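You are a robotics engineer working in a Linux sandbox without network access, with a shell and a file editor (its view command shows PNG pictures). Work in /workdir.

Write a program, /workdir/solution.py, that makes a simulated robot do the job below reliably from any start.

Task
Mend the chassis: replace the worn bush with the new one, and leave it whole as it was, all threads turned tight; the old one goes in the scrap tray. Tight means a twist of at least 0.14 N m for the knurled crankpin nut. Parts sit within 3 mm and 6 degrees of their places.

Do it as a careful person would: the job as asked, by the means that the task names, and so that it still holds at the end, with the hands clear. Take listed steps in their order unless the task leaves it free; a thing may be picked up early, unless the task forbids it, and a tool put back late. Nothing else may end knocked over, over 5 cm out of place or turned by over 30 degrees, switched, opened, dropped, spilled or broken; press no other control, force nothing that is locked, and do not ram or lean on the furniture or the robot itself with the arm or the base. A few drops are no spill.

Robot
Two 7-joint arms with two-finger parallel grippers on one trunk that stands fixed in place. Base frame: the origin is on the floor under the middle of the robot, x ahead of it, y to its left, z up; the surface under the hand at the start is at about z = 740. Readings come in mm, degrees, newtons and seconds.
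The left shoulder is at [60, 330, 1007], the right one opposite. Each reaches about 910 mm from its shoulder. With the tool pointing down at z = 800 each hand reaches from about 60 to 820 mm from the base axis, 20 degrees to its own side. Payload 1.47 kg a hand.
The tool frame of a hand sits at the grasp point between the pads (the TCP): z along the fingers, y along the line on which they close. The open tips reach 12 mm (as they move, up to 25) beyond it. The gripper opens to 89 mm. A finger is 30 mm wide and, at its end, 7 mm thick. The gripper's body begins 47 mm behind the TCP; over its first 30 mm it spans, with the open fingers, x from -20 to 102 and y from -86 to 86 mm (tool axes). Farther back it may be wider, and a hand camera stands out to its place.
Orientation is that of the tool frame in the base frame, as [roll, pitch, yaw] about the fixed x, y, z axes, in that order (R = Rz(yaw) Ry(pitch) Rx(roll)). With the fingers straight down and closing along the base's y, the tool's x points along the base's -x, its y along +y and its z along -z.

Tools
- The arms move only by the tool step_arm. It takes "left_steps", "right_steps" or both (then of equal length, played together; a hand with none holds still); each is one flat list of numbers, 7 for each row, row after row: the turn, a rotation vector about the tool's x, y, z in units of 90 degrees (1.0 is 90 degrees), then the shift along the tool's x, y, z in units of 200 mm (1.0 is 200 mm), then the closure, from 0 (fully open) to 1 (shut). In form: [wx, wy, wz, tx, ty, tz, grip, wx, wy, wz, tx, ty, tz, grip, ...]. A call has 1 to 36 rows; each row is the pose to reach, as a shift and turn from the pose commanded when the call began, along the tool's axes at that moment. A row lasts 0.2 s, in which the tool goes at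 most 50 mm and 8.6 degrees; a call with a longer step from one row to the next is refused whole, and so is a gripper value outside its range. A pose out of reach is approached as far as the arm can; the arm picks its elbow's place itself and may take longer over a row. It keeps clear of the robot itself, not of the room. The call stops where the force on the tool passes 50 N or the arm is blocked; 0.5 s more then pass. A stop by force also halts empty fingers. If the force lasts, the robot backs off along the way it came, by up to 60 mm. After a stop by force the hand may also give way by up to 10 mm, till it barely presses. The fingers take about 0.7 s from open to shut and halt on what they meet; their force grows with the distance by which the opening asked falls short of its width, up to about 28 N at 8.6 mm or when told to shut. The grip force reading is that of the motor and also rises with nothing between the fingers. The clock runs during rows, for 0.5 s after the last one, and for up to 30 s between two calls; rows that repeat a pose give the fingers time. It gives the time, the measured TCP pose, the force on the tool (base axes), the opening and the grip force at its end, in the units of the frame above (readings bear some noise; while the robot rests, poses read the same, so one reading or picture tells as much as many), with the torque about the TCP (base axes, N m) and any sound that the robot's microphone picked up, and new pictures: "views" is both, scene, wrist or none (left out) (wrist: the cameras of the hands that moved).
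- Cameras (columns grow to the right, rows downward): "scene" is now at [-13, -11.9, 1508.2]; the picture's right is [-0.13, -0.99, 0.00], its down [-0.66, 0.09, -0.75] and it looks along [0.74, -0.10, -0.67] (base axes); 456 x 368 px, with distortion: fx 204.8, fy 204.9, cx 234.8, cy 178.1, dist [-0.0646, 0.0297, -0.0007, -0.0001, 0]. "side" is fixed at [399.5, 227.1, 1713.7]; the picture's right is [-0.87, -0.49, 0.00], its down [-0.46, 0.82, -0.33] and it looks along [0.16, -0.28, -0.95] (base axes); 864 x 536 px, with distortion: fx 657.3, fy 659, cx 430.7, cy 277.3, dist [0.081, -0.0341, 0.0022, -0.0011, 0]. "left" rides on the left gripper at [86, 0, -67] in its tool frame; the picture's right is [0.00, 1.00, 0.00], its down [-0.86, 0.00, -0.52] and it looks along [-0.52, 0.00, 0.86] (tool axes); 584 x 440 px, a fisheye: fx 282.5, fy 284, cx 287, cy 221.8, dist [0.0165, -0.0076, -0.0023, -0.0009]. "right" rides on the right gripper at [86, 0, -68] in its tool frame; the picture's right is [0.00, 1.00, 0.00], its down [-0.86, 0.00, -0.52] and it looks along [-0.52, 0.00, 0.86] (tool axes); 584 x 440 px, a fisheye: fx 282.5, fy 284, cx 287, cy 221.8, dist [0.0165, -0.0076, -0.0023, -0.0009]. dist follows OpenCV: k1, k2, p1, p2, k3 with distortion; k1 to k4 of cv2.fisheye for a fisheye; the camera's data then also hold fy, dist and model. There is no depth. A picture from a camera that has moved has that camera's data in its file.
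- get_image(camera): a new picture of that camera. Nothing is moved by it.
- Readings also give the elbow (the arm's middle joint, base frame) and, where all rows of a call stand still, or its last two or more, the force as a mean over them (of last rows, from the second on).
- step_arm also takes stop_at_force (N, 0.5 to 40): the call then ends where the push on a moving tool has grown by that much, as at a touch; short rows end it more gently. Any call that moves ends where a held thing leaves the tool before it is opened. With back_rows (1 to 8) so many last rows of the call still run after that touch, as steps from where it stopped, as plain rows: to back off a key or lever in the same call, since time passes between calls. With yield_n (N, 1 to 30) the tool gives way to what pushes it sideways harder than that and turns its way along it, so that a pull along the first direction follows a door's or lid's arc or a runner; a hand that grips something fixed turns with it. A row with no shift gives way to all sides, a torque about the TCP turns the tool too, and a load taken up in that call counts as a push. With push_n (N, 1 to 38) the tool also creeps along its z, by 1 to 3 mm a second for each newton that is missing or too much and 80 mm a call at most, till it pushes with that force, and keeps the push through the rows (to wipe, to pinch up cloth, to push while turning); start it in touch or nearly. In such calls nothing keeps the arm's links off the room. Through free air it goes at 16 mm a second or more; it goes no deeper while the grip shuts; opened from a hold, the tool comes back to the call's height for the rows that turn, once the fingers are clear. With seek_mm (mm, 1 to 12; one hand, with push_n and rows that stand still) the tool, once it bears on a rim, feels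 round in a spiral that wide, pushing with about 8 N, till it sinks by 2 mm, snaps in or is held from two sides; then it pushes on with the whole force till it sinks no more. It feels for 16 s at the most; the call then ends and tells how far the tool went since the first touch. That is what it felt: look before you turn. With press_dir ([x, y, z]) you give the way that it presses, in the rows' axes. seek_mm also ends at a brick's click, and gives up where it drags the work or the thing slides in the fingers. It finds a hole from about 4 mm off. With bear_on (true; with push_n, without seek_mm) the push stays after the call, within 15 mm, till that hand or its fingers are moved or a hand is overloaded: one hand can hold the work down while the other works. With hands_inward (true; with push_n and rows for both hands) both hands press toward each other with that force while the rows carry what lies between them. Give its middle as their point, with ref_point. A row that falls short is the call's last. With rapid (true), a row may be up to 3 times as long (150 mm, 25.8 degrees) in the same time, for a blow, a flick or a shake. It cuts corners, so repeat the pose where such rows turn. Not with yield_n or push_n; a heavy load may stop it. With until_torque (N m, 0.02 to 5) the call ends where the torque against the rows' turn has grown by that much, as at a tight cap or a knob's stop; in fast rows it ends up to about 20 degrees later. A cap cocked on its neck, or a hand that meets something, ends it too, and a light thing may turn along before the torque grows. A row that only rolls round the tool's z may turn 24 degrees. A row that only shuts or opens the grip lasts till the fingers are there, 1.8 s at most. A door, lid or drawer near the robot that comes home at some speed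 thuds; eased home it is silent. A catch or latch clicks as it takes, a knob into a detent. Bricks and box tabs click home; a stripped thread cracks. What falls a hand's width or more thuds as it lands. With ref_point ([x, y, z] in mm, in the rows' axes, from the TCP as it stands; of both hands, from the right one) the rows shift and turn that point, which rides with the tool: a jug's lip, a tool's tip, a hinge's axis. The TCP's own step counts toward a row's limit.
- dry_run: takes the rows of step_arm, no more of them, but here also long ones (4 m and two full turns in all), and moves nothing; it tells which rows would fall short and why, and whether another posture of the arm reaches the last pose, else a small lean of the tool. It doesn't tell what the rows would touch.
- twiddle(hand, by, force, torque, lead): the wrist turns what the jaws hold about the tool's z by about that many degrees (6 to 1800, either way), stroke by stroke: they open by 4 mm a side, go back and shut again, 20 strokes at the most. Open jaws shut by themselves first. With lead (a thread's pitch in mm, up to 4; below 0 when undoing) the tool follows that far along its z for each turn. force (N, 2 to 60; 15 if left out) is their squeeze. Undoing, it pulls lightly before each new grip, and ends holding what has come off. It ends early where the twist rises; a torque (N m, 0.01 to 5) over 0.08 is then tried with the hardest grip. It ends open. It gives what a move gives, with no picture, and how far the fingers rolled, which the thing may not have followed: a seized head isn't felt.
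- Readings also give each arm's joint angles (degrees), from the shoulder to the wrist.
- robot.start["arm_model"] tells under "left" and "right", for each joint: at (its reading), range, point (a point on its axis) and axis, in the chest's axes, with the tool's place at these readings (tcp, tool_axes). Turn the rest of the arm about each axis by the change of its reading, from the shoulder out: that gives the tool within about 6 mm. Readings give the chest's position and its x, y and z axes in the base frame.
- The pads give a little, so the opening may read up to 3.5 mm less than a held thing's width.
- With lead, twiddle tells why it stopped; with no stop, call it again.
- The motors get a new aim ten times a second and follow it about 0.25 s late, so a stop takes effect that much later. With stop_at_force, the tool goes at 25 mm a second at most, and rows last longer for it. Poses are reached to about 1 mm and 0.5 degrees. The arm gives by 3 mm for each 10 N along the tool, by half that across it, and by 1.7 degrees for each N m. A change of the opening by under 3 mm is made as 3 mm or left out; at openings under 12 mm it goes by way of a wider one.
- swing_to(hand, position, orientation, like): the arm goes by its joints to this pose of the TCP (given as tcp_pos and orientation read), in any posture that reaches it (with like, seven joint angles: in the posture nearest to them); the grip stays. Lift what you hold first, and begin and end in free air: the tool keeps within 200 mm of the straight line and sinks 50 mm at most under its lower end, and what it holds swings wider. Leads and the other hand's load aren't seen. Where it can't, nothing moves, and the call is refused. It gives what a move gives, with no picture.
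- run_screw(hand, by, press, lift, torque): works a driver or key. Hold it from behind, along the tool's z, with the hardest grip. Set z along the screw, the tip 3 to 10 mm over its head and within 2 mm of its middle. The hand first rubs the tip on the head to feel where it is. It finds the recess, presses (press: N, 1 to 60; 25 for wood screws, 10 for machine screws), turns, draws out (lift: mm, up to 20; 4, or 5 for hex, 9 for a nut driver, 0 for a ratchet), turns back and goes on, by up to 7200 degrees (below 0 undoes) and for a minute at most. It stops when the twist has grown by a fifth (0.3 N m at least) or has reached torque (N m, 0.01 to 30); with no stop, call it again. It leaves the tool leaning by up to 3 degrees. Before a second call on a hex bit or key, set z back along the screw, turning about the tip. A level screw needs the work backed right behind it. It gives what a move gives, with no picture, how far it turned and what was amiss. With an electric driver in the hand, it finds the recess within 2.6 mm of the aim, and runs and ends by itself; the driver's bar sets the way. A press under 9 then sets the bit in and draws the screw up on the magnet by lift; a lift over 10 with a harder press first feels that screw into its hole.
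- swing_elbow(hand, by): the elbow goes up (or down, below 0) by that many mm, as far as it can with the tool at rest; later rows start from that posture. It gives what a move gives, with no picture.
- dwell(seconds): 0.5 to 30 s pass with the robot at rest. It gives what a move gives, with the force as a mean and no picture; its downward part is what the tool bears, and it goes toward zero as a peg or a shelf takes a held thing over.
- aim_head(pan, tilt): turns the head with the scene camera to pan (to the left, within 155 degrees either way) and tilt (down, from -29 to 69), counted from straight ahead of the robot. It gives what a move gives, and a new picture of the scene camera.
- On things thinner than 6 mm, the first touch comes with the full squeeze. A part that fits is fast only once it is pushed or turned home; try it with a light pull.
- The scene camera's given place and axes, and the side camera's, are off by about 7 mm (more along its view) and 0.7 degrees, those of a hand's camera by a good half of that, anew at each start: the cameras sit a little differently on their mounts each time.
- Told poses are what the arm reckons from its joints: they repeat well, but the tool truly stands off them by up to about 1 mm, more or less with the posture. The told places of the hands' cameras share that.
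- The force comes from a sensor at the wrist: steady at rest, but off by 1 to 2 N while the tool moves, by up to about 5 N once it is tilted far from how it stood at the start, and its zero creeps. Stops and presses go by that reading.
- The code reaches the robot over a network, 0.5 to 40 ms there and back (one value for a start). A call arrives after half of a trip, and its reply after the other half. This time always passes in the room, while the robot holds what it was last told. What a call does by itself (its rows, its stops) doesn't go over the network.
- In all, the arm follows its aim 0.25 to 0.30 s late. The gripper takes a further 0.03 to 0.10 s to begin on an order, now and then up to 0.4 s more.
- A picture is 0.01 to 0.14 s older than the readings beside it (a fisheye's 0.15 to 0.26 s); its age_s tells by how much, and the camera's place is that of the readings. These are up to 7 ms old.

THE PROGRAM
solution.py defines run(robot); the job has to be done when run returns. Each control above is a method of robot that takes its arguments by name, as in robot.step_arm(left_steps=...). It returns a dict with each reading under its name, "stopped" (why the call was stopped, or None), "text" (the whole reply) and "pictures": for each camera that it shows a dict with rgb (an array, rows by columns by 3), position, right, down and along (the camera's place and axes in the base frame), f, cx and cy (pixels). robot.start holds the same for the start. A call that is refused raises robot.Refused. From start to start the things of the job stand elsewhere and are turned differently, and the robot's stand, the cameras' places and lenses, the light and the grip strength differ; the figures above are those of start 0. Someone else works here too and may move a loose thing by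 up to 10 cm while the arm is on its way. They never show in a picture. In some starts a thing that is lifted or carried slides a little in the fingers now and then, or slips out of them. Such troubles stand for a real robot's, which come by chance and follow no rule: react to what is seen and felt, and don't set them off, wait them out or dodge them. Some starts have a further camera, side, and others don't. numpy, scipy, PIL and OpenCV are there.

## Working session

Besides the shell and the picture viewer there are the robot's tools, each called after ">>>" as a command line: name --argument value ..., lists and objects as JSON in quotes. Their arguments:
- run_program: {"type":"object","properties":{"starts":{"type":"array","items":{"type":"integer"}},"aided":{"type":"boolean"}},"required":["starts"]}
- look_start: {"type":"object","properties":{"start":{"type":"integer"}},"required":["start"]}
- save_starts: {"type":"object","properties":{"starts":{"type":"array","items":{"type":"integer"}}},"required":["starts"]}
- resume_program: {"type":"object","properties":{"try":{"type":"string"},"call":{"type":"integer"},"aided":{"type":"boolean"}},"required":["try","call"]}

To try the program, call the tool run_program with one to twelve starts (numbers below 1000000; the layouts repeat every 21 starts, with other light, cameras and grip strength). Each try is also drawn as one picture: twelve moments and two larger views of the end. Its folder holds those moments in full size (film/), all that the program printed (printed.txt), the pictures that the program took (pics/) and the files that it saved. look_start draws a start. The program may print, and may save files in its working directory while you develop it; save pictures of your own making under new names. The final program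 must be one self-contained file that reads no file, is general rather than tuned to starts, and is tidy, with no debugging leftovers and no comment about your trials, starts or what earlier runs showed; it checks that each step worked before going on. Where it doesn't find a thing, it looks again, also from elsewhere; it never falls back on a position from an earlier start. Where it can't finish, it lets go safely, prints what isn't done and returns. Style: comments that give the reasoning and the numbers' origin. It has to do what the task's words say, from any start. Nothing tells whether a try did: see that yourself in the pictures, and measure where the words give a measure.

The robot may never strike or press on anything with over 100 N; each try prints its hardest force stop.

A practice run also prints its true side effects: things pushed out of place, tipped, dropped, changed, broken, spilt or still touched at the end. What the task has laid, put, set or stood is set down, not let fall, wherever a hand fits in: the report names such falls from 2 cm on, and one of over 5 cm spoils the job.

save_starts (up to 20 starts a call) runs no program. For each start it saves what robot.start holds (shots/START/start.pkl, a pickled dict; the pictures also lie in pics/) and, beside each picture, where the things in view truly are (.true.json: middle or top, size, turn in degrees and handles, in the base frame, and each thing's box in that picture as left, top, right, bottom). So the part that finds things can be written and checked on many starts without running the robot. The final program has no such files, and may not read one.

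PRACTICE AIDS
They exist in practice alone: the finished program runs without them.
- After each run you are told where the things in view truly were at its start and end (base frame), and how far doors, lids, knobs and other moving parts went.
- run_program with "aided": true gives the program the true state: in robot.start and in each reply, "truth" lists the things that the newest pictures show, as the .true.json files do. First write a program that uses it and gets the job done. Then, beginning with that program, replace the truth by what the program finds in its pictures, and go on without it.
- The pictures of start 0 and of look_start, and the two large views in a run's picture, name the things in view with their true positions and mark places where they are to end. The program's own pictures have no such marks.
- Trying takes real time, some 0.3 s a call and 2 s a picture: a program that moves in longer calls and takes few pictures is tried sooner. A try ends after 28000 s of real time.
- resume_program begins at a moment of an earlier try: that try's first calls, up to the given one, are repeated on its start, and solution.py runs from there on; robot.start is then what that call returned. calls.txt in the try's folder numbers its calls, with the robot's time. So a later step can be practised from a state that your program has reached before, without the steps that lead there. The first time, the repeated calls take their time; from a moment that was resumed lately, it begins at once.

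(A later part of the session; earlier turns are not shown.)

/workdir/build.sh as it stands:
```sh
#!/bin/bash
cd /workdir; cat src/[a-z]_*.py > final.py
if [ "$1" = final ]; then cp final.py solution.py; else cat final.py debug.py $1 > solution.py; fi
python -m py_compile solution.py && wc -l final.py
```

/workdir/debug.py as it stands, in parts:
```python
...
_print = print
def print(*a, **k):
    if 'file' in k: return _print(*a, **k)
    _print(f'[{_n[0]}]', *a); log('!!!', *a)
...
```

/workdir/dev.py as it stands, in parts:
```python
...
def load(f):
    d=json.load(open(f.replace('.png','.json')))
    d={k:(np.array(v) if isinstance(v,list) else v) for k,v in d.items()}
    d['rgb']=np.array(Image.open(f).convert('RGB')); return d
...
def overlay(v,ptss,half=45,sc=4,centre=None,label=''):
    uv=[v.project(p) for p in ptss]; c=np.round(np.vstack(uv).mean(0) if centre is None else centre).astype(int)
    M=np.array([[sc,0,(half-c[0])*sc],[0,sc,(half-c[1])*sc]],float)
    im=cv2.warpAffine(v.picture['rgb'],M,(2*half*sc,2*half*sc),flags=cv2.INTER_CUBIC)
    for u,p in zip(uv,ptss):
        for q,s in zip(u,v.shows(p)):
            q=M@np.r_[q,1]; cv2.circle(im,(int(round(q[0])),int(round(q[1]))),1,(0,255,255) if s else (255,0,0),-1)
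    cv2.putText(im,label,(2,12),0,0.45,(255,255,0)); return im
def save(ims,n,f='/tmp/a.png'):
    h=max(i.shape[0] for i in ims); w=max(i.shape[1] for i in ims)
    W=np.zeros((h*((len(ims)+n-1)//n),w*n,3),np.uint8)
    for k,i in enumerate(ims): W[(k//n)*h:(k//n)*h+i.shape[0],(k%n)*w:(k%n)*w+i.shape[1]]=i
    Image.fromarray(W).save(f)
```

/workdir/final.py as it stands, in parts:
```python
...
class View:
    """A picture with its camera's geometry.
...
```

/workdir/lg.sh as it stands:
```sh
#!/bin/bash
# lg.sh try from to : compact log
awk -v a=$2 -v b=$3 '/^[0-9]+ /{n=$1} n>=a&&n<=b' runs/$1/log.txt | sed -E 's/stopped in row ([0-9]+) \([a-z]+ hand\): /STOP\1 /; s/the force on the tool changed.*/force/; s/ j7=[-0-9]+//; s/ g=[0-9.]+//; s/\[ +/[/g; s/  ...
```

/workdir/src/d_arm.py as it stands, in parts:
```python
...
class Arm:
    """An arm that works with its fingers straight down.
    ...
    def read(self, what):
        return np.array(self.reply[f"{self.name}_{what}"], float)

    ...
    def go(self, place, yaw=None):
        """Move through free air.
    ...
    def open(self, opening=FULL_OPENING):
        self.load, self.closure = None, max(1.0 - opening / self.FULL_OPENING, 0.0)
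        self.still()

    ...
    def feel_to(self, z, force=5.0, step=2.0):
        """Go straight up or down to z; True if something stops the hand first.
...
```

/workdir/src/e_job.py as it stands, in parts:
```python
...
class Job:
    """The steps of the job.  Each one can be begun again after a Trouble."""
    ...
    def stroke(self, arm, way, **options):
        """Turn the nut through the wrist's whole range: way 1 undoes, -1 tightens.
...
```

```bash
cd /workdir && sed -i 's/s\/ j7=\[-0-9\]+\/\/;/s\/ j7=[-0-9]+ j3=[-0-9]+\/\/;/' lg.sh && ./lg.sh 015_start11 86 104 230; ./lg.sh 015_start11 245 290 200
```

```text
86 194s r regrip<stroke<remove_nut p=[658.6 -20.4 847.6] yaw=-307 F=[0. -0.2 0. ] Mz=-0.02 w=25.9 
87 198s r roll<stroke<remove_nut p=[658.6 -20.2 848.9] yaw=12 F=[0.4 0.1 -0.3] Mz=0.01 w=25.9 
88 202s r regrip<stroke<remove_nut p=[658.8 -20.4 849.4] yaw=-309 F=[0.5 0.6 0.6] Mz=0.00 w=25.7 
89 206s r roll<stroke<remove_nut p=[658.8 -20. 850.4] yaw=12 F=[0.4 0.3 -0.2] Mz=0.02 w=25.7 
90 210s r regrip<stroke<remove_nut p=[658.8 -20.3 849.9] yaw=-308 F=[0.9 0.1 -0.2] Mz=0.01 w=25.7 
91 214s r roll<stroke<remove_nut p=[658.4 -20.1 850.7] yaw=13 F=[0. 0.1 -0.1] Mz=0.00 w=25.7 
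92 216s r feel_to<remove_nut<<lambda> p=[658.4 -20.4 858.7] yaw=12 F=[-0.3 0. -0.6] Mz=-0.01 w=25.7 
93 217s r go<remove_nut<<lambda> p=[658.6 -20.3 876. ] yaw=12 F=[-0.4 -0.1 -0.6] Mz=0.00 w=25.7 
94 218s r go<travel<park p=[529.1 -70.5 873.9] yaw=-6 F=[0. 0.2 -0.3] Mz=0.01 w=0.0 STOP4 the held thing left the tool; the commanded pose is now the measured one
!!! Trouble: the right nut slipped from the fingers.
95 219s r go<retire<travel p=[528.8 -70.8 959.8] yaw=-6 F=[-0.6 -0.2 -0.4] Mz=0.01 w=0.0 
96 220s r travel<take<remove_rod p=[570.3 -361.3 1020.6] yaw=-38 F=[-0.1 0.1 0.1] Mz=-0.01 w=0.0 
97 223s l go<travel<take p=[659.8 81.3 876.9] yaw=90 F=[-0.1 0.5 1.1] Mz=0.00 w=39.7 
98 224s l still<open<take p=[658.6 80.1 874.8] yaw=90 F=[-0.4 0.3 0.3] Mz=0.00 w=29.7 
99 224s l still<look<look p=[658.6 80.2 874.8] yaw=90 F=[-0.3 0.2 0.3] Mz=-0.01 w=29.7 
 T newbush[560,259,747]y90t0 crankpin[659,-20,808]y-90t0 shortcou[659,80,810]y-90t0 knurledc[550,370,746]y32t0 knurledc[533,-108,746]y87t180 wornbush[659,180,808]y-90t0 scraptra[590,-198,754]y-52t0
 measure rod score=0.55 [658.77, 80.2] z=805.0 turn=89.62
100 226s l go<take<remove_rod p=[659.3 80.9 875.1] yaw=90 F=[0.1 0.7 0.7] Mz=0.01 w=29.7 
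101 229s l feel_to<take<remove_rod p=[659.2 80.3 831.5] yaw=90 F=[-0.2 0.4 0.5] Mz=0.00 w=29.7 
102 230s l still<shut<take p=[658.7 80.5 832.3] yaw=90 F=[-0.6 0.6 0.5] Mz=0.04 w=15.9 
103 233s l feel_to<lift<remove_rod p=[658.7 80.5 861.1] yaw=90 F=[-0.3 0.2 -2.5] Mz=0.00 w=15.9 
104 233s l go<lift<remove_rod p=[659. 80.8 875.8] yaw=90 F=[-0.1 0.1 -2.7] Mz=0.00 w=15.9 
245 470s r go<take<fetch p=[533.6 -107.1 875.7] yaw=-20 F=[-1.2 0. -0.1] Mz=0.00 w=40.0 
246 471s r go<take<fetch p=[534.9 -108. 802.1] yaw=-20 F=[-0.7 -0.2 0.3] Mz=-0.02 w=40.0 
247 472s r still<look<look p=[534.4 -108.4 801.7] yaw=-20 F=[-0.7 -0.2 0. ] Mz=-0.02 w=40.0 
 T newbush[659,180,808]y84t0 crankpin[659,-20,808]y-90t0 shortcou[659,80,810]y-90t0 knurledc[659,180,822]y13t0 knurledc[533,-108,746]y87t180 wornbush[594,-197,751]y-129t0 scraptra[590,-198,754]y-52t0
 measure right nut score=0.34 [532.94, -108.53] z=740.0 turn=0.00
248 472s r go<take<fetch p=[533. -109. 801.7] yaw=-20 F=[-0.6 -0.1 0. ] Mz=-0.01 w=40.0 
249 475s r feel_to<take<fetch p=[532.7 -108.7 766.4] yaw=-20 F=[-0.9 0. -0.3] Mz=0.00 w=40.0 
250 476s r still<shut<take p=[532.7 -108.7 766.4] yaw=-20 F=[-0.9 0. -0.3] Mz=-0.01 w=25.9 
251 477s r go<lift<fetch p=[532.4 -108.7 875. ] yaw=-20 F=[-0.7 -0.1 -0.4] Mz=0.00 w=25.9 
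252 479s r go<travel<put_on_pin p=[659.2 -20.2 875.6] yaw=-8 F=[-0.7 -0.1 -0.6] Mz=-0.01 w=25.9 
253 481s r still<look<look p=[659.3 -20.2 874.3] yaw=-8 F=[-1. -0.3 -0.6] Mz=0.00 w=25.9 
 T newbush[659,180,808]y84t0 crankpin[659,-20,808]y-90t0 shortcou[659,80,810]y-90t0 knurledc[659,180,822]y13t0 knurledc[660,-21,851]y98t179 wornbush[594,-197,751]y-129t0 scraptra[590,-198,754]y-52t0
 measure right nut score=0.28 [656.27, -19.67] z=849.2 turn=0.00
254 482s r go<put_on_pin<fit_nut p=[661.8 -20.4 860.6] yaw=-7 F=[-1.1 -0.2 -0.4] Mz=-0.01 w=25.9 
255 484s r feel_to<put_on_pin<fit_nut p=[662.3 -20.4 856.9] yaw=-8 F=[-0.8 0. 0.2] Mz=-0.01 w=25.9 STOP6 force
256 485s r feel_to<put_on_pin<fit_nut p=[662.4 -20.4 856.8] yaw=-7 F=[-0.6 0. 0.1] Mz=-0.01 w=25.9 STOP4 force
257 492s r still<put_on_pin<fit_nut p=[658.8 -19.9 849.4] yaw=-7 F=[-0.9 -0.1 0.8] Mz=0.01 w=25.9 STOP8 it sank and bears again, or is held from two sides; the commanded pose is now the measured one
 | the right tool went since the first touch: [-3.7, 0.5, -7.3]
258 493s r feel_to<put_on_pin<fit_nut p=[658.8 -19.9 849.4] yaw=-7 F=[-1.2 -0.3 0.7] Mz=0.01 w=25.9 STOP4 force
259 495s r feel_to<put_on_pin<fit_nut p=[658.9 -19.9 849.5] yaw=-7 F=[-1.1 0. 0.4] Mz=0.00 w=25.9 STOP5 force
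260 496s r still<open<put_on_pin p=[659.8 -19.9 849.7] yaw=-7 F=[-1.2 0.2 -0.1] Mz=-0.01 w=37.5 
261 496s r go<fit_nut<<lambda> p=[657.9 -19.8 849.6] yaw=-7 F=[-1. 0. 0.1] Mz=0.00 w=37.5 
262 499s r regrip<stroke<fit_nut p=[658.4 -19.9 849.5] yaw=14 F=[-1. -0.2 -0.2] Mz=0.00 w=25.9 
263 502s r roll<stroke<fit_nut p=[658.5 -20.3 849.5] yaw=-306 F=[-0.9 -0.8 2.3] Mz=0.01 w=25.9 
264 507s r regrip<stroke<fit_nut p=[658.8 -20.4 848.9] yaw=-5 F=[-0.8 -0.5 1. ] Mz=-0.01 w=25.7 
265 510s r roll<stroke<fit_nut p=[658.6 -19.8 848.8] yaw=-325 F=[-0.5 0.7 2.4] Mz=-0.02 w=25.7 
266 515s r regrip<stroke<fit_nut p=[658.4 -19.7 847.5] yaw=-6 F=[-0.6 0.2 0.5] Mz=0.00 w=25.9 
267 518s r roll<stroke<fit_nut p=[658.3 -19.8 847.4] yaw=-327 F=[-2. 0.1 3.1] Mz=0.00 w=25.9 
268 523s r regrip<stroke<fit_nut p=[658.8 -19.8 846.8] yaw=-7 F=[-1. 0. -0.2] Mz=-0.01 w=25.9 
269 526s r roll<stroke<fit_nut p=[658.3 -19.7 846.8] yaw=-327 F=[-1.2 -0.1 2.5] Mz=0.00 w=25.9 
270 531s r regrip<stroke<fit_nut p=[658.4 -20.2 845.4] yaw=-6 F=[-0.9 0.1 -0.1] Mz=-0.01 w=25.9 
271 534s r roll<stroke<fit_nut p=[658.4 -20. 845.3] yaw=-327 F=[-1.5 -0.7 2.9] Mz=0.01 w=25.9 
272 539s r regrip<stroke<fit_nut p=[658.2 -20.5 844.3] yaw=-7 F=[-0.9 0. 0.1] Mz=-0.02 w=25.7 
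273 543s r roll<stroke<fit_nut p=[658.5 -20. 844.2] yaw=-328 F=[-0.4 0.2 2.3] Mz=-0.01 w=25.7 
274 547s r regrip<stroke<fit_nut p=[658.6 -19.9 842.8] yaw=-7 F=[-1. 0. 0.4] Mz=-0.01 w=25.7 
275 551s r roll<stroke<fit_nut p=[658.2 -19.6 842.8] yaw=-327 F=[0.8 0.6 1.4] Mz=0.00 w=25.7 
276 556s r regrip<stroke<fit_nut p=[657.9 -19.6 842.4] yaw=-7 F=[-0.8 0.1 -0.2] Mz=0.00 w=25.9 
277 559s r roll<stroke<fit_nut p=[657.9 -19.8 842.3] yaw=-327 F=[-0.4 0.6 2.8] Mz=-0.01 w=25.9 
278 564s r regrip<stroke<fit_nut p=[658. -20.3 840.8] yaw=-7 F=[-0.6 -0.3 0.2] Mz=-0.01 w=25.9 
279 567s r roll<stroke<fit_nut p=[658.2 -19.8 840.8] yaw=-328 F=[-1.8 -0.2 2.3] Mz=-0.02 w=25.9 
280 568s r still<open<fit_nut p=[658.1 -19.8 839.5] yaw=-328 F=[-1.1 -0.1 0.4] Mz=0.00 w=35.6 
281 569s r go<fit_nut<<lambda> p=[659.1 -20.2 844.2] yaw=-328 F=[-1. -0.1 -0.1] Mz=-0.01 w=35.6 
282 574s r regrip<stroke<fit_nut p=[659.1 -20. 844.2] yaw=-6 F=[-0.7 -0.3 1. ] Mz=-0.01 w=25.9 
283 577s r roll<stroke<fit_nut p=[659. -20. 844.2] yaw=-327 F=[-1.6 0.3 2.8] Mz=-0.01 w=25.9 
!!! Trouble: the right nut does not get tight.
284 578s r still<open<let_go p=[659. -20.2 842.2] yaw=-327 F=[-1. 0.1 0.2] Mz=-0.01 w=37.5 
285 579s r go<let_go p=[658.3 -20.8 874.4] yaw=-327 F=[-1.1 -0.4 -0.5] Mz=-0.01 w=37.5 
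286 582s r roll<go<travel p=[659.2 -20.2 875.9] yaw=-7 F=[-1.1 -0.2 0.4] Mz=-0.01 w=37.5 
287 583s r go<travel<fit_nut p=[658.2 -20.5 875. ] yaw=-8 F=[-1. 0. 0.1] Mz=-0.01 w=37.5 
288 584s r still<open<fit_nut p=[658.1 -20.3 874.8] yaw=-8 F=[-1. -0.1 0. ] Mz=-0.02 w=37.5 
289 584s r go<fit_nut<<lambda> p=[658.3 -19.9 849.8] yaw=-8 F=[-1. 0. -0.3] Mz=0.00 w=37.5 
290 586s r regrip<stroke<fit_nut p=[658.4 -19.9 850.1] yaw=13 F=[-0.7 -0.1 0.5] Mz=0.00 w=25.9 
```

```bash
cd /workdir && cat > lk.py <<'E'
# helpers to load the looks of a try
from dev import *
def looks(tr):
    L=pickle.load(open(f'runs/{tr}/looks.pkl','rb')); out={}
    for l in L:
        fs=glob.glob(f"runs/{tr}/pics/{l['n']:03d}_{l['arm']}.png")
        if fs: l['file']=fs[0]; out[l['n']]=l
    return out
def view(l):
    p=load(l['file']); p['position']=l['tcp']+l['axes']@Arm.CAMERA
    return View(p,l['mount'],(l['tcp'],l['axes'],l['opening']))
def tr(l,name): return [t for t in (l['truth'] or []) if name in t['name'] and 'centre' in t]
def crop(v,p,half=40,sc=5,label=''):
    return overlay(v,[np.array([p],float)],half,sc,label=label)
E
python - <<'E'
from lk import *
ims=[]
for t in ['015_start11','015_start3']:
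    L=looks(t)
    for n,l in L.items():
        for k in tr(l,'nut'):
            c=np.array(k['centre'])
            if np.linalg.norm(c[:2]-l['tcp'][:2])<8 and (c[2]<760 or l['load']):
                v=view(l); ims.append(crop(v,c,36,4,f"{t[-2:]} {n} t{k['tilt']} z{l['tcp'][2]:.0f}"))
save(ims[:20],5)
print(len(ims))
E
```

```text
Traceback (most recent call last):
  File "<stdin>", line 10, in <module>
  File "/workdir/dev.py", line 23, in save
    h=max(i.shape[0] for i in ims); w=max(i.shape[1] for i in ims)
ValueError: max() iterable argument is empty
```

View /tmp/a.png

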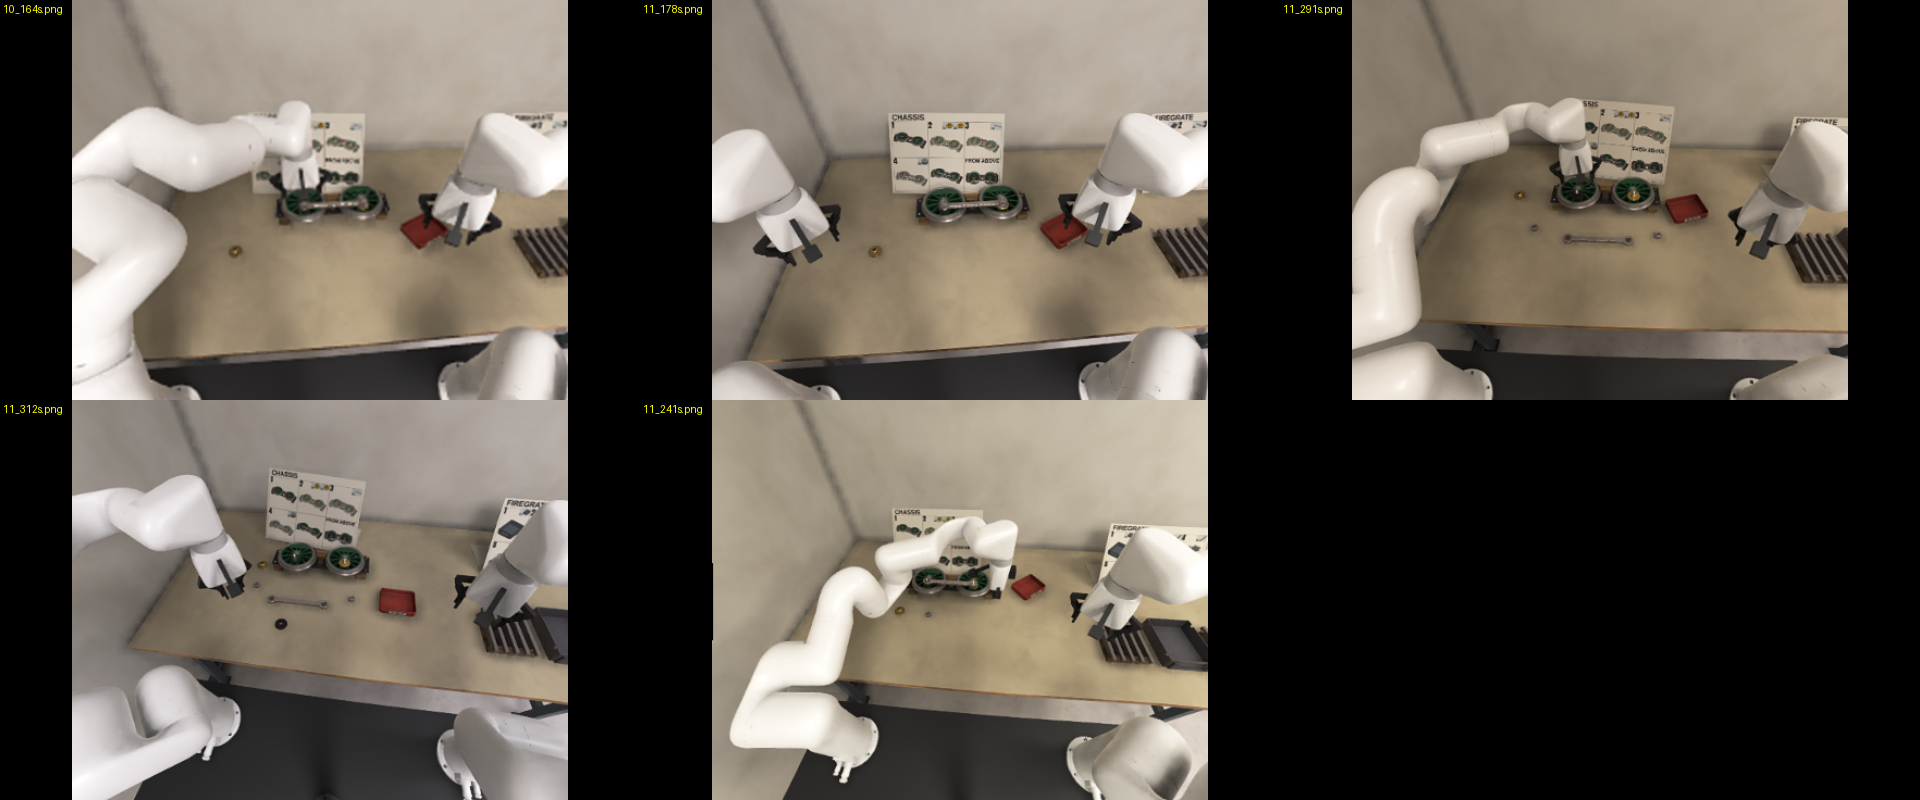

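```bash
cd /workdir && ls runs/015_start11/pics | head -20; ls runs/015_start11/pics | wc -l; python - <<'E'
import pickle
L=pickle.load(open('runs/015_start11/looks.pkl','rb')); print(len(L), [l['n'] for l in L])
E
```

```text
000_left.json
000_left.png
000_right.json
000_right.png
000_scene.json
000_scene.png
000_side.json
000_side.png
006_left.json
006_left.png
010_left.json
010_left.png
012_left.json
012_left.png
015_left.json
015_left.png
017_left.json
017_left.png
019_left.json
019_left.png
88
40 [5, 8, 10, 12, 14, 16, 18, 24, 26, 28, 30, 32, 34, 61, 63, 65, 99, 106, 114, 119, 130, 140, 142, 148, 150, 160, 162, 168, 176, 179, 181, 187, 195, 198, 200, 206, 239, 244, 247, 253]
```

```bash
cd /workdir && python - <<'E'
s=open('lk.py').read()
s=s.replace('''    for l in L:
        fs=glob.glob(f"runs/{tr}/pics/{l['n']:03d}_{l['arm']}.png")
        if fs: l['file']=fs[0]; out[l['n']]=l
''','''    fs=[f for f in sorted(glob.glob(f"runs/{tr}/pics/*.png")) if '/000_' not in f][-len(L):]
    for l,f in zip(L,fs):
        l['file']=f; out[l['n']]=l
''')
open('lk.py','w').write(s)
E
python - <<'E'
from lk import *
ims=[]
for t in ['015_start11','015_start3']:
    L=looks(t)
    for n,l in L.items():
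        for k in tr(l,'nut'):
            c=np.array(k['centre'])
            if np.linalg.norm(c[:2]-l['tcp'][:2])<8 and (c[2]<760 or l['load']):
                v=view(l); ims.append(crop(v,c,36,4,f"{t[-2:]} {n} t{k['tilt']} z{l['tcp'][2]:.0f}"))
save(ims[:20],5)
print(len(ims))
E
```

```text
17
```

View /tmp/a.png

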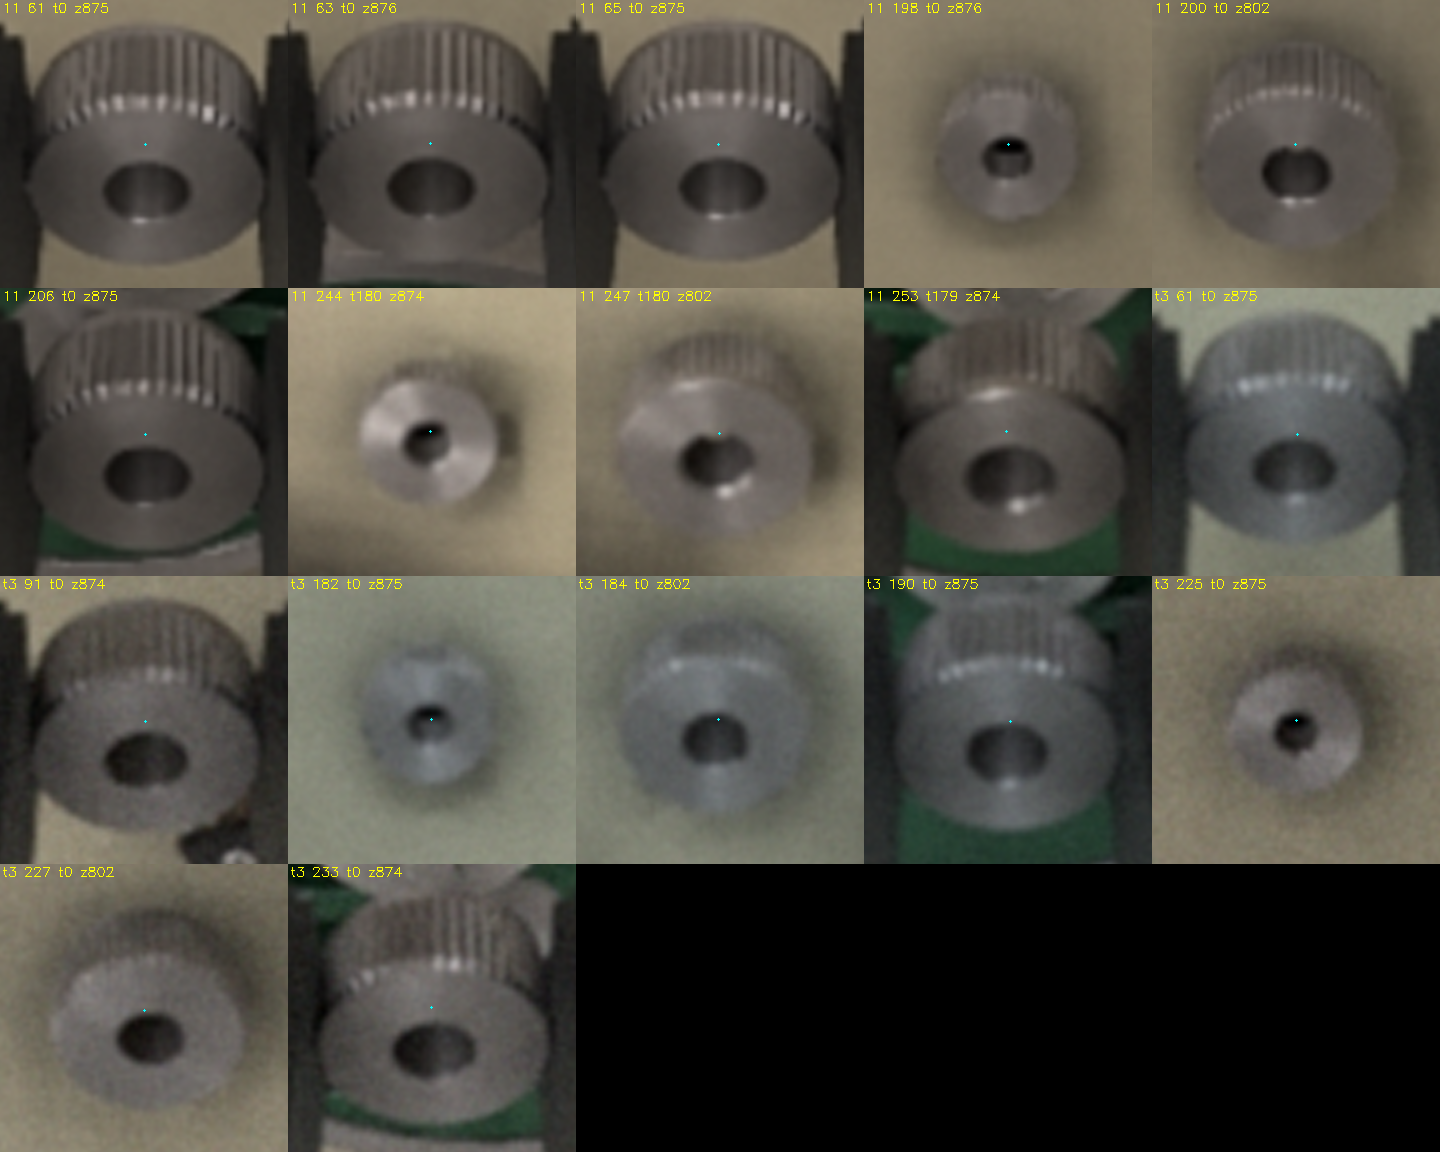

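```bash
cd /workdir && sed -n 255,264p runs/015_start11/calls.txt; ./lg.sh 015_start11 206 232 130 | grep -v "^ T"; cat > x1.py <<'E'

def run(robot):
    job = Job(robot); a = job.arms[1]; a.closure = 1 - a.opening / 88.7
    def T(tag):
        r = robot.get_image(camera="right")
        _print(tag, a.tcp, a.read('wrist_force'), a.read('moment'), [(t['centre'], t['yaw'], t['tilt'], t['foot_top_z']) for t in r['truth'] if 'nut' in t['name'] and t['centre'][1] < 50])
    T('start')
    a.go(np.array([659., -20, 849.6])); T('go')
    for i in range(4):
        job.stroke(a, -1, until_torque=0.1); T('stroke')
    _print(a.feel_to(870, force=6.0, step=1.5)); T('pull')
E
./build.sh x1.py
```

```text
255 483.5 s step_arm
256 484.9 s step_arm
257 492.0 s step_arm
258 493.4 s step_arm
259 494.8 s step_arm
260 495.8 s step_arm
261 496.5 s step_arm
262 498.6 s step_arm
263 502.1 s step_arm
264 506.8 s step_arm
206 383s l still<look<look p=[659.8 181.1 874.9] yaw=21 F=[0. 0.1 0.3] Mz=-0.02 w=25.7 
 measure left nut score=0.31 [659.38, 180.62] z=848.5 turn=0.00
207 384s l go<put_on_pin<fit_nut p=[659.2 181. 862.2] yaw=21 F=[-0.2 -0.2 0. ] Mz=-0.01 w=25.7 
208 386s l feel_to<put_on_pin<fit_nut p=[659.3 180.5 853.4] yaw=21 F=[-0.3 0. 0. ] Mz=-0.01 w=25.7 STOP8 force
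209 387s l feel_to<put_on_pin<fit_nut p=[658.7 180.4 851.2] yaw=21 F=[-0.4 -0.1 0.4] Mz=0.00 w=25.7 STOP4 force
210 388s l feel_to<put_on_pin<fit_nut p=[658.8 180.5 851.2] yaw=21 F=[-0.4 -0.1 0.4] Mz=-0.01 w=25.7 STOP4 force
211 389s l still<open<put_on_pin p=[659.8 180.5 850.9] yaw=21 F=[-0.1 0.1 0.6] Mz=0.00 w=37.5 
212 390s l go<fit_nut<<lambda> p=[658.6 180.3 850. ] yaw=21 F=[-0.2 0.1 0.6] Mz=0.00 w=37.5 
213 395s l regrip<stroke<fit_nut p=[658.1 181.2 849.9] yaw=321 F=[-0.1 0.5 0.5] Mz=0.02 w=25.9 
214 398s l roll<stroke<fit_nut p=[658.1 180.3 848.8] yaw=1 F=[-0.2 -0.8 0.6] Mz=0.01 w=25.9 
215 403s l regrip<stroke<fit_nut p=[658.7 180.7 849.2] yaw=319 F=[0.1 0. 0.6] Mz=0.01 w=25.9 
216 406s l roll<stroke<fit_nut p=[658.3 180.6 847.7] yaw=-1 F=[-0.2 -0.7 0.5] Mz=-0.03 w=25.9 
217 411s l regrip<stroke<fit_nut p=[658.8 180.8 847.7] yaw=318 F=[-0.3 -0.5 1.2] Mz=0.01 w=25.7 
218 414s l roll<stroke<fit_nut p=[658.6 180.4 846.9] yaw=-2 F=[0.1 -0.2 0.5] Mz=0.01 w=25.7 
219 419s l regrip<stroke<fit_nut p=[658.4 180.6 847. ] yaw=319 F=[0.6 0.8 0.8] Mz=-0.01 w=25.9 
220 423s l roll<stroke<fit_nut p=[658.6 180.5 845.7] yaw=-1 F=[0.2 -1.8 0.7] Mz=-0.03 w=25.9 
221 428s l regrip<stroke<fit_nut p=[658.6 180.9 845.5] yaw=319 F=[-0.4 0.1 0.6] Mz=0.01 w=25.9 
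222 431s l roll<stroke<fit_nut p=[658.3 180.4 844.2] yaw=-2 F=[-0.3 -0.7 0.7] Mz=0.02 w=25.9 
223 436s l regrip<stroke<fit_nut p=[658.4 180.8 844.3] yaw=319 F=[-0.8 0.5 0.8] Mz=0.00 w=25.9 
224 440s l roll<stroke<fit_nut p=[658.2 180.5 843.3] yaw=-1 F=[-0.2 -1.3 0.6] Mz=-0.01 w=25.9 
225 444s l regrip<stroke<fit_nut p=[658.6 180.7 843.6] yaw=319 F=[0.5 -0.7 1. ] Mz=0.02 w=25.7 
226 447s l roll<stroke<fit_nut p=[658.9 180. 842.8] yaw=87 F=[0.9 -0.5 0.7] Mz=-0.21 w=25.9 STOP12 the torque grew by the amount a
227 448s l still<open<tighten p=[658.9 180. 842.8] yaw=88 F=[0.2 0.1 0.7] Mz=-0.01 w=35.6 
228 450s l roll<tighten<fit_nut p=[659. 180.1 843. ] yaw=215 F=[0. 0.2 0.7] Mz=-0.01 w=35.6 
229 451s l still<shut<tighten p=[658.6 180.1 842.8] yaw=215 F=[-0.8 0. 1. ] Mz=0.00 w=25.9 
230 452s l roll<tighten<fit_nut p=[658.9 180.4 842.8] yaw=211 F=[0.5 -0.1 0.5] Mz=0.16 w=25.7 
231 453s l roll<tighten<fit_nut p=[658.7 180.2 842.8] yaw=207 F=[-0.2 0.1 0.8] Mz=0.16 w=25.7 
232 454s l roll<tighten<fit_nut p=[658.8 180.3 842.8] yaw=203 F=[0.2 -0.1 0.8] Mz=0.21 w=25.7 
1068 final.py
```

>>> resume_program --try "015_start11" --call 260 --aided true

```text
start 11: the program ran to its end; ended at 531 s after 17 calls; force stops 0; side effects: cw nut is still touched; picture: runs/016_start11/film.png
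truly, at the start (base frame, mm): new bush middle [560.0, 259.0, 747.0], turned 90.0 degrees; crankpin bush middle [659.0, -20.0, 808.0], turned -90.0 degrees; short coupling rod middle [659.0, 80.0, 810.0], turned -90.0 degrees; knurled crankpin nut middle [659.0, 180.0, 822.0], turned -90.0 degrees; knurled crankpin nut middle [659.0, -20.0, 822.0], turned -90.0 degrees; worn bush middle [659.0, 180.0, 808.0], turned -90.0 degrees; tray top [590.0, -198.0, 744.0], turned -52.0 degrees; scrap tray middle [590.0, -198.0, 754.0], turned -52.0 degrees; chassis leaflet middle [938.0, 206.0, 873.0], turned -89.0 degrees
truly, at the end (base frame, mm): new bush middle [659.0, 180.0, 808.0], turned 84.0 degrees; crankpin bush middle [659.0, -20.0, 808.0], turned -90.0 degrees; short coupling rod middle [659.0, 80.0, 810.0], turned -90.0 degrees; knurled crankpin nut middle [659.0, 180.0, 822.0], turned 13.0 degrees; knurled crankpin nut middle [659.0, -19.0, 846.0], turned -94.0 degrees; worn bush middle [594.0, -197.0, 751.0], turned -129.0 degrees; tray top [590.0, -198.0, 744.0], turned -52.0 degrees; scrap tray middle [590.0, -198.0, 754.0], turned -52.0 degrees; chassis leaflet middle [938.0, 206.0, 873.0], turned -89.0 degrees
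start [659.9 -20.  849.5] [-1.2  0.2 -0.1] [ 0.  -0.2 -0. ] [([660.0, -20.0, 822.0], 107.0, 180, [816.0, 828.0])]
go [658.5 -19.8 849.4] [-1.   0.2 -0.2] [ 0.  -0.1  0. ] [([660.0, -20.0, 822.0], 107.0, 180, [816.0, 828.0])]
stroke [658.6 -20.5 849.1] [-1.9 -2.7  3.1] [ 0.  -0.1  0. ] [([659.0, -19.0, 822.0], 147.0, 180, [816.0, 829.0])]
stroke [658.7 -20.1 848.3] [-1.5 -0.4  2.3] [-0.  -0.1  0. ] [([659.0, -19.0, 822.0], -173.0, 179, [816.0, 829.0])]
stroke [658.4 -19.6 847.4] [-1.  -0.2  2. ] [-0.  -0.1 -0. ] [([659.0, -19.0, 822.0], -134.0, 179, [816.0, 829.0])]
stroke [658.4 -20.  845.8] [-1.7 -0.9  2.8] [-0.  -0.1 -0. ] [([659.0, -19.0, 822.0], -94.0, 179, [816.0, 829.0])]
False
pull [658.7 -20.1 869. ] [-0.9 -0.1 -0.3] [ 0.  -0.1  0. ] [([659.0, -19.0, 846.0], -94.0, 180, [839.0, 852.0])]
```

```bash
cd /workdir && f() { ./lg.sh $1 $2 $3 260 | sed -E 's/ T .*(shortcou[^ ]*).*/   T \1/' | cut -c1-170; }; echo 1; f 015_start1 164 192; echo 4; f 015_start4 183 228
```

```text
1
164 328s l still<look<look p=[427.8 69.3 802.4] yaw=88 F=[0. -0.1 -0.1] Mz=0.01 w=29.9 
   T shortcou[430,70,745]y-91t0
 measure rod score=0.44 [429.27, 69.1] z=740.0 turn=88.96
165 329s l go<take<fetch p=[430.3 69.3 802.4] yaw=89 F=[0. -0.7 -0.3] Mz=0.01 w=29.9 
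166 332s l feel_to<take<fetch p=[429.9 69.4 766.6] yaw=89 F=[-0.2 0. 0. ] Mz=0.00 w=29.9 
167 333s l still<shut<take p=[429.8 69.4 766.8] yaw=89 F=[0.1 -0.6 -0.1] Mz=0.04 w=15.9 
168 334s l go<lift<fetch p=[429.6 69.2 874.5] yaw=89 F=[0.1 -0.5 -3.2] Mz=0.00 w=15.9 
169 336s l go<travel<put_on_pin p=[659.8 28. 875.4] yaw=90 F=[0.2 -0.4 -3.3] Mz=0.00 w=15.9 
170 338s l still<look<look p=[659.3 29.4 874.9] yaw=90 F=[-0.1 -0.1 -3. ] Mz=0.01 w=15.9 
   T shortcou[659,30,848]y-90t0
 measure rod score=0.34 [658.91, 28.98] z=848.6 turn=89.30
171 339s l go<put_on_pin<fit p=[659. 29.9 860.5] yaw=90 F=[-0.3 0.5 -3.2] Mz=-0.01 w=15.9 
172 343s l feel_to<put_on_pin<fit p=[659.9 29.8 837.4] yaw=90 F=[-0.6 0. -1.3] Mz=0.07 w=15.9 STOP16 force
173 344s l feel_to<put_on_pin<fit p=[660. 29.7 837.7] yaw=90 F=[-0.2 0.4 -2. ] Mz=-0.03 w=15.9 STOP3 force
174 361s l still<put_on_pin<fit p=[658. 28.9 836.7] yaw=90 F=[6.5 -1.4 2. ] Mz=-0.38 w=15.9 
 | the left tool went since the first touch: [-2.0, -0.9, -0.6]
175 362s l feel_to<put_on_pin<fit p=[658.1 29.2 836.6] yaw=90 F=[5.9 -1.5 -1.9] Mz=-0.29 w=15.9 STOP4 force
176 364s l feel_to<put_on_pin<fit p=[658. 29.2 836.7] yaw=90 F=[7. -2.3 -3.1] Mz=-0.28 w=15.9 STOP5 force
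177 381s l still<put_on_pin<fit p=[659.4 27.4 835.5] yaw=90 F=[-2.6 3.8 8.3] Mz=-0.69 w=15.9 
 | the left tool went since the first touch: [1.8, -1.7, -1.2]
178 382s l feel_to<put_on_pin<fit p=[659.1 27.5 835.5] yaw=90 F=[-0.9 1.7 0.3] Mz=-0.23 w=15.9 STOP3 force
179 384s l feel_to<put_on_pin<fit p=[659.1 27.5 835.5] yaw=90 F=[-0.3 2.3 -0.7] Mz=-0.36 w=15.9 STOP4 force
180 401s l still<put_on_pin<fit p=[660. 28. 834.5] yaw=90 F=[-4.5 2.5 9.1] Mz=-0.53 w=15.9 
 | the left tool went since the first touch: [0.7, 0.5, -1.3]
!!! Trouble: the rod does not slide on to its pin.
181 402s l go<travel<park p=[659.9 27.8 868.3] yaw=91 F=[0.1 -0.4 -2.9] Mz=0.01 w=15.9 
182 404s l go<travel<park p=[430.2 91.1 874.9] yaw=90 F=[0.3 -0.2 -3. ] Mz=0.00 w=15.9 
183 404s l still<look<look p=[430.4 91.2 874.5] yaw=90 F=[0.1 0. -2.9] Mz=0.00 w=15.9 
   T shortcou[430,92,850]y-90t2
 match left nut share=0.96 [530.2 90.6] 0
 match right nut share=0.95 [549.8 -10.3] 0
184 406s l go<set_down<park p=[430.9 90.8 785.4] yaw=90 F=[0.2 -0.6 -2.9] Mz=0.00 w=15.9 
185 409s l feel_to<set_down<park p=[430.4 91.2 769.4] yaw=90 F=[-0.1 -0.3 -2.9] Mz=0.00 w=15.9 STOP12 force
186 410s l feel_to<set_down<park p=[430.4 91. 769.4] yaw=90 F=[-0.2 -0.3 -2.9] Mz=0.00 w=15.9 STOP3 force
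187 411s l still<open<set_down p=[430.5 90.9 769.5] yaw=90 F=[0. -0.2 0. ] Mz=0.00 w=29.6 
188 412s l go<set_down<park p=[429.9 91.4 874.9] yaw=90 F=[-0.1 -0.2 -0.2] Mz=-0.01 w=29.6 
189 413s l go<travel<take p=[430.9 91.4 874.6] yaw=89 F=[-0.5 -0.2 -0.1] Mz=-0.01 w=29.6 
190 414s l still<open<take p=[431.2 91.4 874.7] yaw=89 F=[-0.4 0. 0. ] Mz=-0.01 w=29.6 
191 414s l still<look<look p=[431.1 91.4 874.7] yaw=89 F=[-0.4 -0.2 0. ] Mz=-0.01 w=29.6 
   T shortcou[431,92,745]y-90t0
 match rod share=0.81 [430.5 90.9] 91
192 416s l go<take<fetch p=[430.7 90.4 802.2] yaw=92 F=[0.2 -0.2 -0.7] Mz=0.00 w=29.6 
4
183 353s l still<look<look p=[389.6 108.9 802.3] yaw=90 F=[0. 0.1 0.3] Mz=-0.01 w=30.0 
   T shortcou[390,109,745]y-90t0
 measure rod score=0.47 [390.49, 109.4] z=740.0 turn=89.27
184 354s l go<take<fetch p=[391. 110.2 801.9] yaw=90 F=[-0.2 0.1 0.2] Mz=-0.01 w=30.0 
185 357s l feel_to<take<fetch p=[391.1 109.7 766.8] yaw=90 F=[0. 0.2 0.3] Mz=-0.01 w=30.0 
186 358s l still<shut<take p=[391. 109.8 766.7] yaw=90 F=[-0.1 0. 0.3] Mz=0.06 w=16.0 
187 359s l go<lift<fetch p=[390.5 109.5 874.4] yaw=89 F=[0. 0.2 -2.7] Mz=-0.01 w=16.0 
188 361s l go<travel<put_on_pin p=[609.4 80.3 874.8] yaw=89 F=[0.1 -0.1 -2.7] Mz=0.00 w=16.0 
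189 362s l still<look<look p=[608.7 80.5 875.3] yaw=90 F=[0. 0.1 -2.9] Mz=-0.01 w=16.0 
   T shortcou[609,80,850]y-91t0
 measure rod score=0.32 [608.78, 79.59] z=848.1 turn=89.14
190 363s l go<put_on_pin<fit p=[608.7 80.9 860.7] yaw=90 F=[0.1 0. -2.9] Mz=-0.01 w=16.0 
191 367s l feel_to<put_on_pin<fit p=[609.7 80.6 835.8] yaw=90 F=[0.2 0.1 -1.9] Mz=0.02 w=16.0 STOP17 force
192 368s l feel_to<put_on_pin<fit p=[609.1 80.5 835.6] yaw=90 F=[0. 0. -1.8] Mz=-0.03 w=16.0 STOP4 force
193 386s l still<put_on_pin<fit p=[608.9 81.7 835. ] yaw=88 F=[1.1 -1.4 8.3] Mz=0.87 w=16.5 
 | the left tool went since the first touch: [-0.8, 1.5, -0.7]
194 387s l feel_to<put_on_pin<fit p=[609. 81.8 835. ] yaw=89 F=[1. -0.8 -1.3] Mz=0.47 w=16.0 STOP4 force
195 388s l feel_to<put_on_pin<fit p=[609. 81.8 835. ] yaw=89 F=[0.8 -0.6 -1.9] Mz=0.31 w=16.0 STOP4 force
196 394s l still<put_on_pin<fit p=[608.7 81.9 835. ] yaw=89 F=[2. -1.5 -0.6] Mz=0.58 w=16.0 STOP8 it sank and bears again, or is held from two sides; the commanded pose i
 | the left tool went since the first touch: [-0.3, 0.1, 0.0]
197 396s l feel_to<put_on_pin<fit p=[608.8 81.9 834.9] yaw=89 F=[1.3 -0.8 -1.6] Mz=0.33 w=16.0 STOP4 force
198 397s l feel_to<put_on_pin<fit p=[608.8 81.9 834.9] yaw=89 F=[0.9 -0.6 -1.9] Mz=0.32 w=16.0 STOP4 force
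199 414s l still<put_on_pin<fit p=[609.6 82.9 833.6] yaw=90 F=[-1.3 -1.2 5. ] Mz=-0.09 w=16.0 
 | the left tool went since the first touch: [0.7, 0.8, -1.1]
!!! Trouble: the rod does not slide on to its pin.
200 415s l go<travel<park p=[610.6 84.7 870.7] yaw=90 F=[0.1 0.1 -2.8] Mz=-0.01 w=16.0 
201 417s l go<travel<park p=[391.7 109.4 874.7] yaw=90 F=[0.1 0.3 -0.1] Mz=-0.01 w=0.0 STOP6 the held thing left the tool; the commanded pose is now the measured one
!!! Trouble: the rod slipped from the fingers.
202 418s l go<travel<take p=[391.8 109.6 874. ] yaw=89 F=[-0.2 0.2 0.2] Mz=-0.02 w=0.0 
203 420s l still<open<take p=[391.8 109.6 874. ] yaw=89 F=[-0.2 0.2 0.2] Mz=-0.02 w=30.0 
204 420s l still<look<look p=[391.8 109.6 874. ] yaw=89 F=[-0.2 0.3 0.1] Mz=-0.01 w=30.0 
   T shortcou[425,103,745]y-85t0
 match rod share=0.79 [159.2 201.9] 91
205 424s l go<take<fetch p=[159.9 202.6 874.5] yaw=91 F=[0.4 0.1 0.2] Mz=-0.01 w=30.0 
206 426s l go<take<fetch p=[157.8 203.1 802.9] yaw=91 F=[-0.1 0.4 0. ] Mz=-0.01 w=30.0 
207 427s l still<look<look p=[157.8 203.1 802.9] yaw=91 F=[0. 0.3 0. ] Mz=-0.01 w=30.0 
   T shortcou[425,103,745]y-85t0
 measure rod score=0.14 [167.38, 203.23] z=740.0 turn=86.60
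!!! Trouble: the rod does not show under the fingers.
208 428s l still<open<let_go p=[157.8 203.1 802.9] yaw=91 F=[0. 0.2 0.1] Mz=-0.01 w=38.0 
209 430s l go<let_go p=[157.7 202.6 875.2] yaw=91 F=[0.1 0.1 0.1] Mz=-0.01 w=38.0 
210 431s l go<travel<take p=[167. 203.2 874.1] yaw=87 F=[-0.1 0.2 0.3] Mz=-0.01 w=38.0 
211 432s l still<open<take p=[167.1 203. 874.6] yaw=87 F=[-0.1 0.3 0.3] Mz=-0.01 w=30.0 
212 433s l still<look<look p=[167. 203. 874.5] yaw=87 F=[-0.1 0.2 0.1] Mz=-0.01 w=30.0 
   T shortcou[425,103,745]y-85t0
 match rod share=0.48 [169.9 178.2] 89
213 435s l roll<go<travel p=[167.5 203. 874.7] yaw=-15 F=[-0.1 0.2 0.2] Mz=0.00 w=30.0 
214 438s l go<travel<lookouts p=[559.3 130.9 1021.4] yaw=13 F=[-0.2 0.1 -0.1] Mz=-0.01 w=30.0 
215 439s l still<open<lookouts p=[559.2 130.7 1021.5] yaw=13 F=[0. 0.2 0.2] Mz=-0.01 w=88.8 
216 440s l still<look<look p=[559.2 130.7 1021.4] yaw=13 F=[-0.1 0.2 0.1] Mz=-0.01 w=88.8 
   T shortcou[425,103,745]y-85t0
 match rod share=0.81 [422.5 105. ] 97
!!! Trouble: the rod was no longer in its place.
217 446s l travel<take<fetch p=[569.9 360.1 1020.1] yaw=38 F=[0.1 0.1 0.3] Mz=0.00 w=88.8 
218 448s l go<travel<take p=[421. 105.2 875.7] yaw=97 F=[0.1 0.3 0.5] Mz=0.00 w=88.8 
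219 450s l still<open<take p=[420.8 105.1 875.8] yaw=97 F=[0.2 0.3 0.5] Mz=0.00 w=29.5 
220 450s l still<look<look p=[420.9 105.1 875.8] yaw=96 F=[0.1 0.3 0.3] Mz=0.00 w=29.5 
   T shortcou[425,103,745]y-85t0
 match rod share=0.86 [425. 105.] 95
221 452s l go<take<fetch p=[425.3 104.5 802.4] yaw=95 F=[-0.2 0.3 0.1] Mz=-0.01 w=29.5 
222 453s l still<look<look p=[425. 104.5 802.4] yaw=95 F=[0. 0.4 0.2] Mz=-0.01 w=29.5 
   T shortcou[425,103,745]y-85t0
 measure rod score=0.46 [425.27, 103.67] z=740.0 turn=94.74
223 455s l go<take<fetch p=[425.3 103.8 802.6] yaw=95 F=[0.1 0.3 0.2] Mz=-0.01 w=29.5 
224 457s l feel_to<take<fetch p=[425.5 103.6 766.7] yaw=95 F=[-0.1 0.2 0.3] Mz=-0.01 w=29.5 
225 458s l still<shut<take p=[425.5 103.6 766.8] yaw=95 F=[0.1 0.6 0.1] Mz=0.03 w=16.0 
226 460s l go<lift<fetch p=[426.4 104. 875.9] yaw=95 F=[0. 0.3 -2.9] Mz=-0.01 w=16.0 
227 462s l go<travel<put_on_pin p=[607.9 79.5 875.8] yaw=90 F=[-0.1 0.3 -2.8] Mz=-0.01 w=16.0 
228 464s l still<look<look p=[607.9 80.9 874.4] yaw=90 F=[0. 0.3 -2.9] Mz=0.00 w=16.0 
   T shortcou[608,81,853]y-90t1
 measure rod score=0.37 [607.99, 81.9] z=849.0 turn=89.60
```

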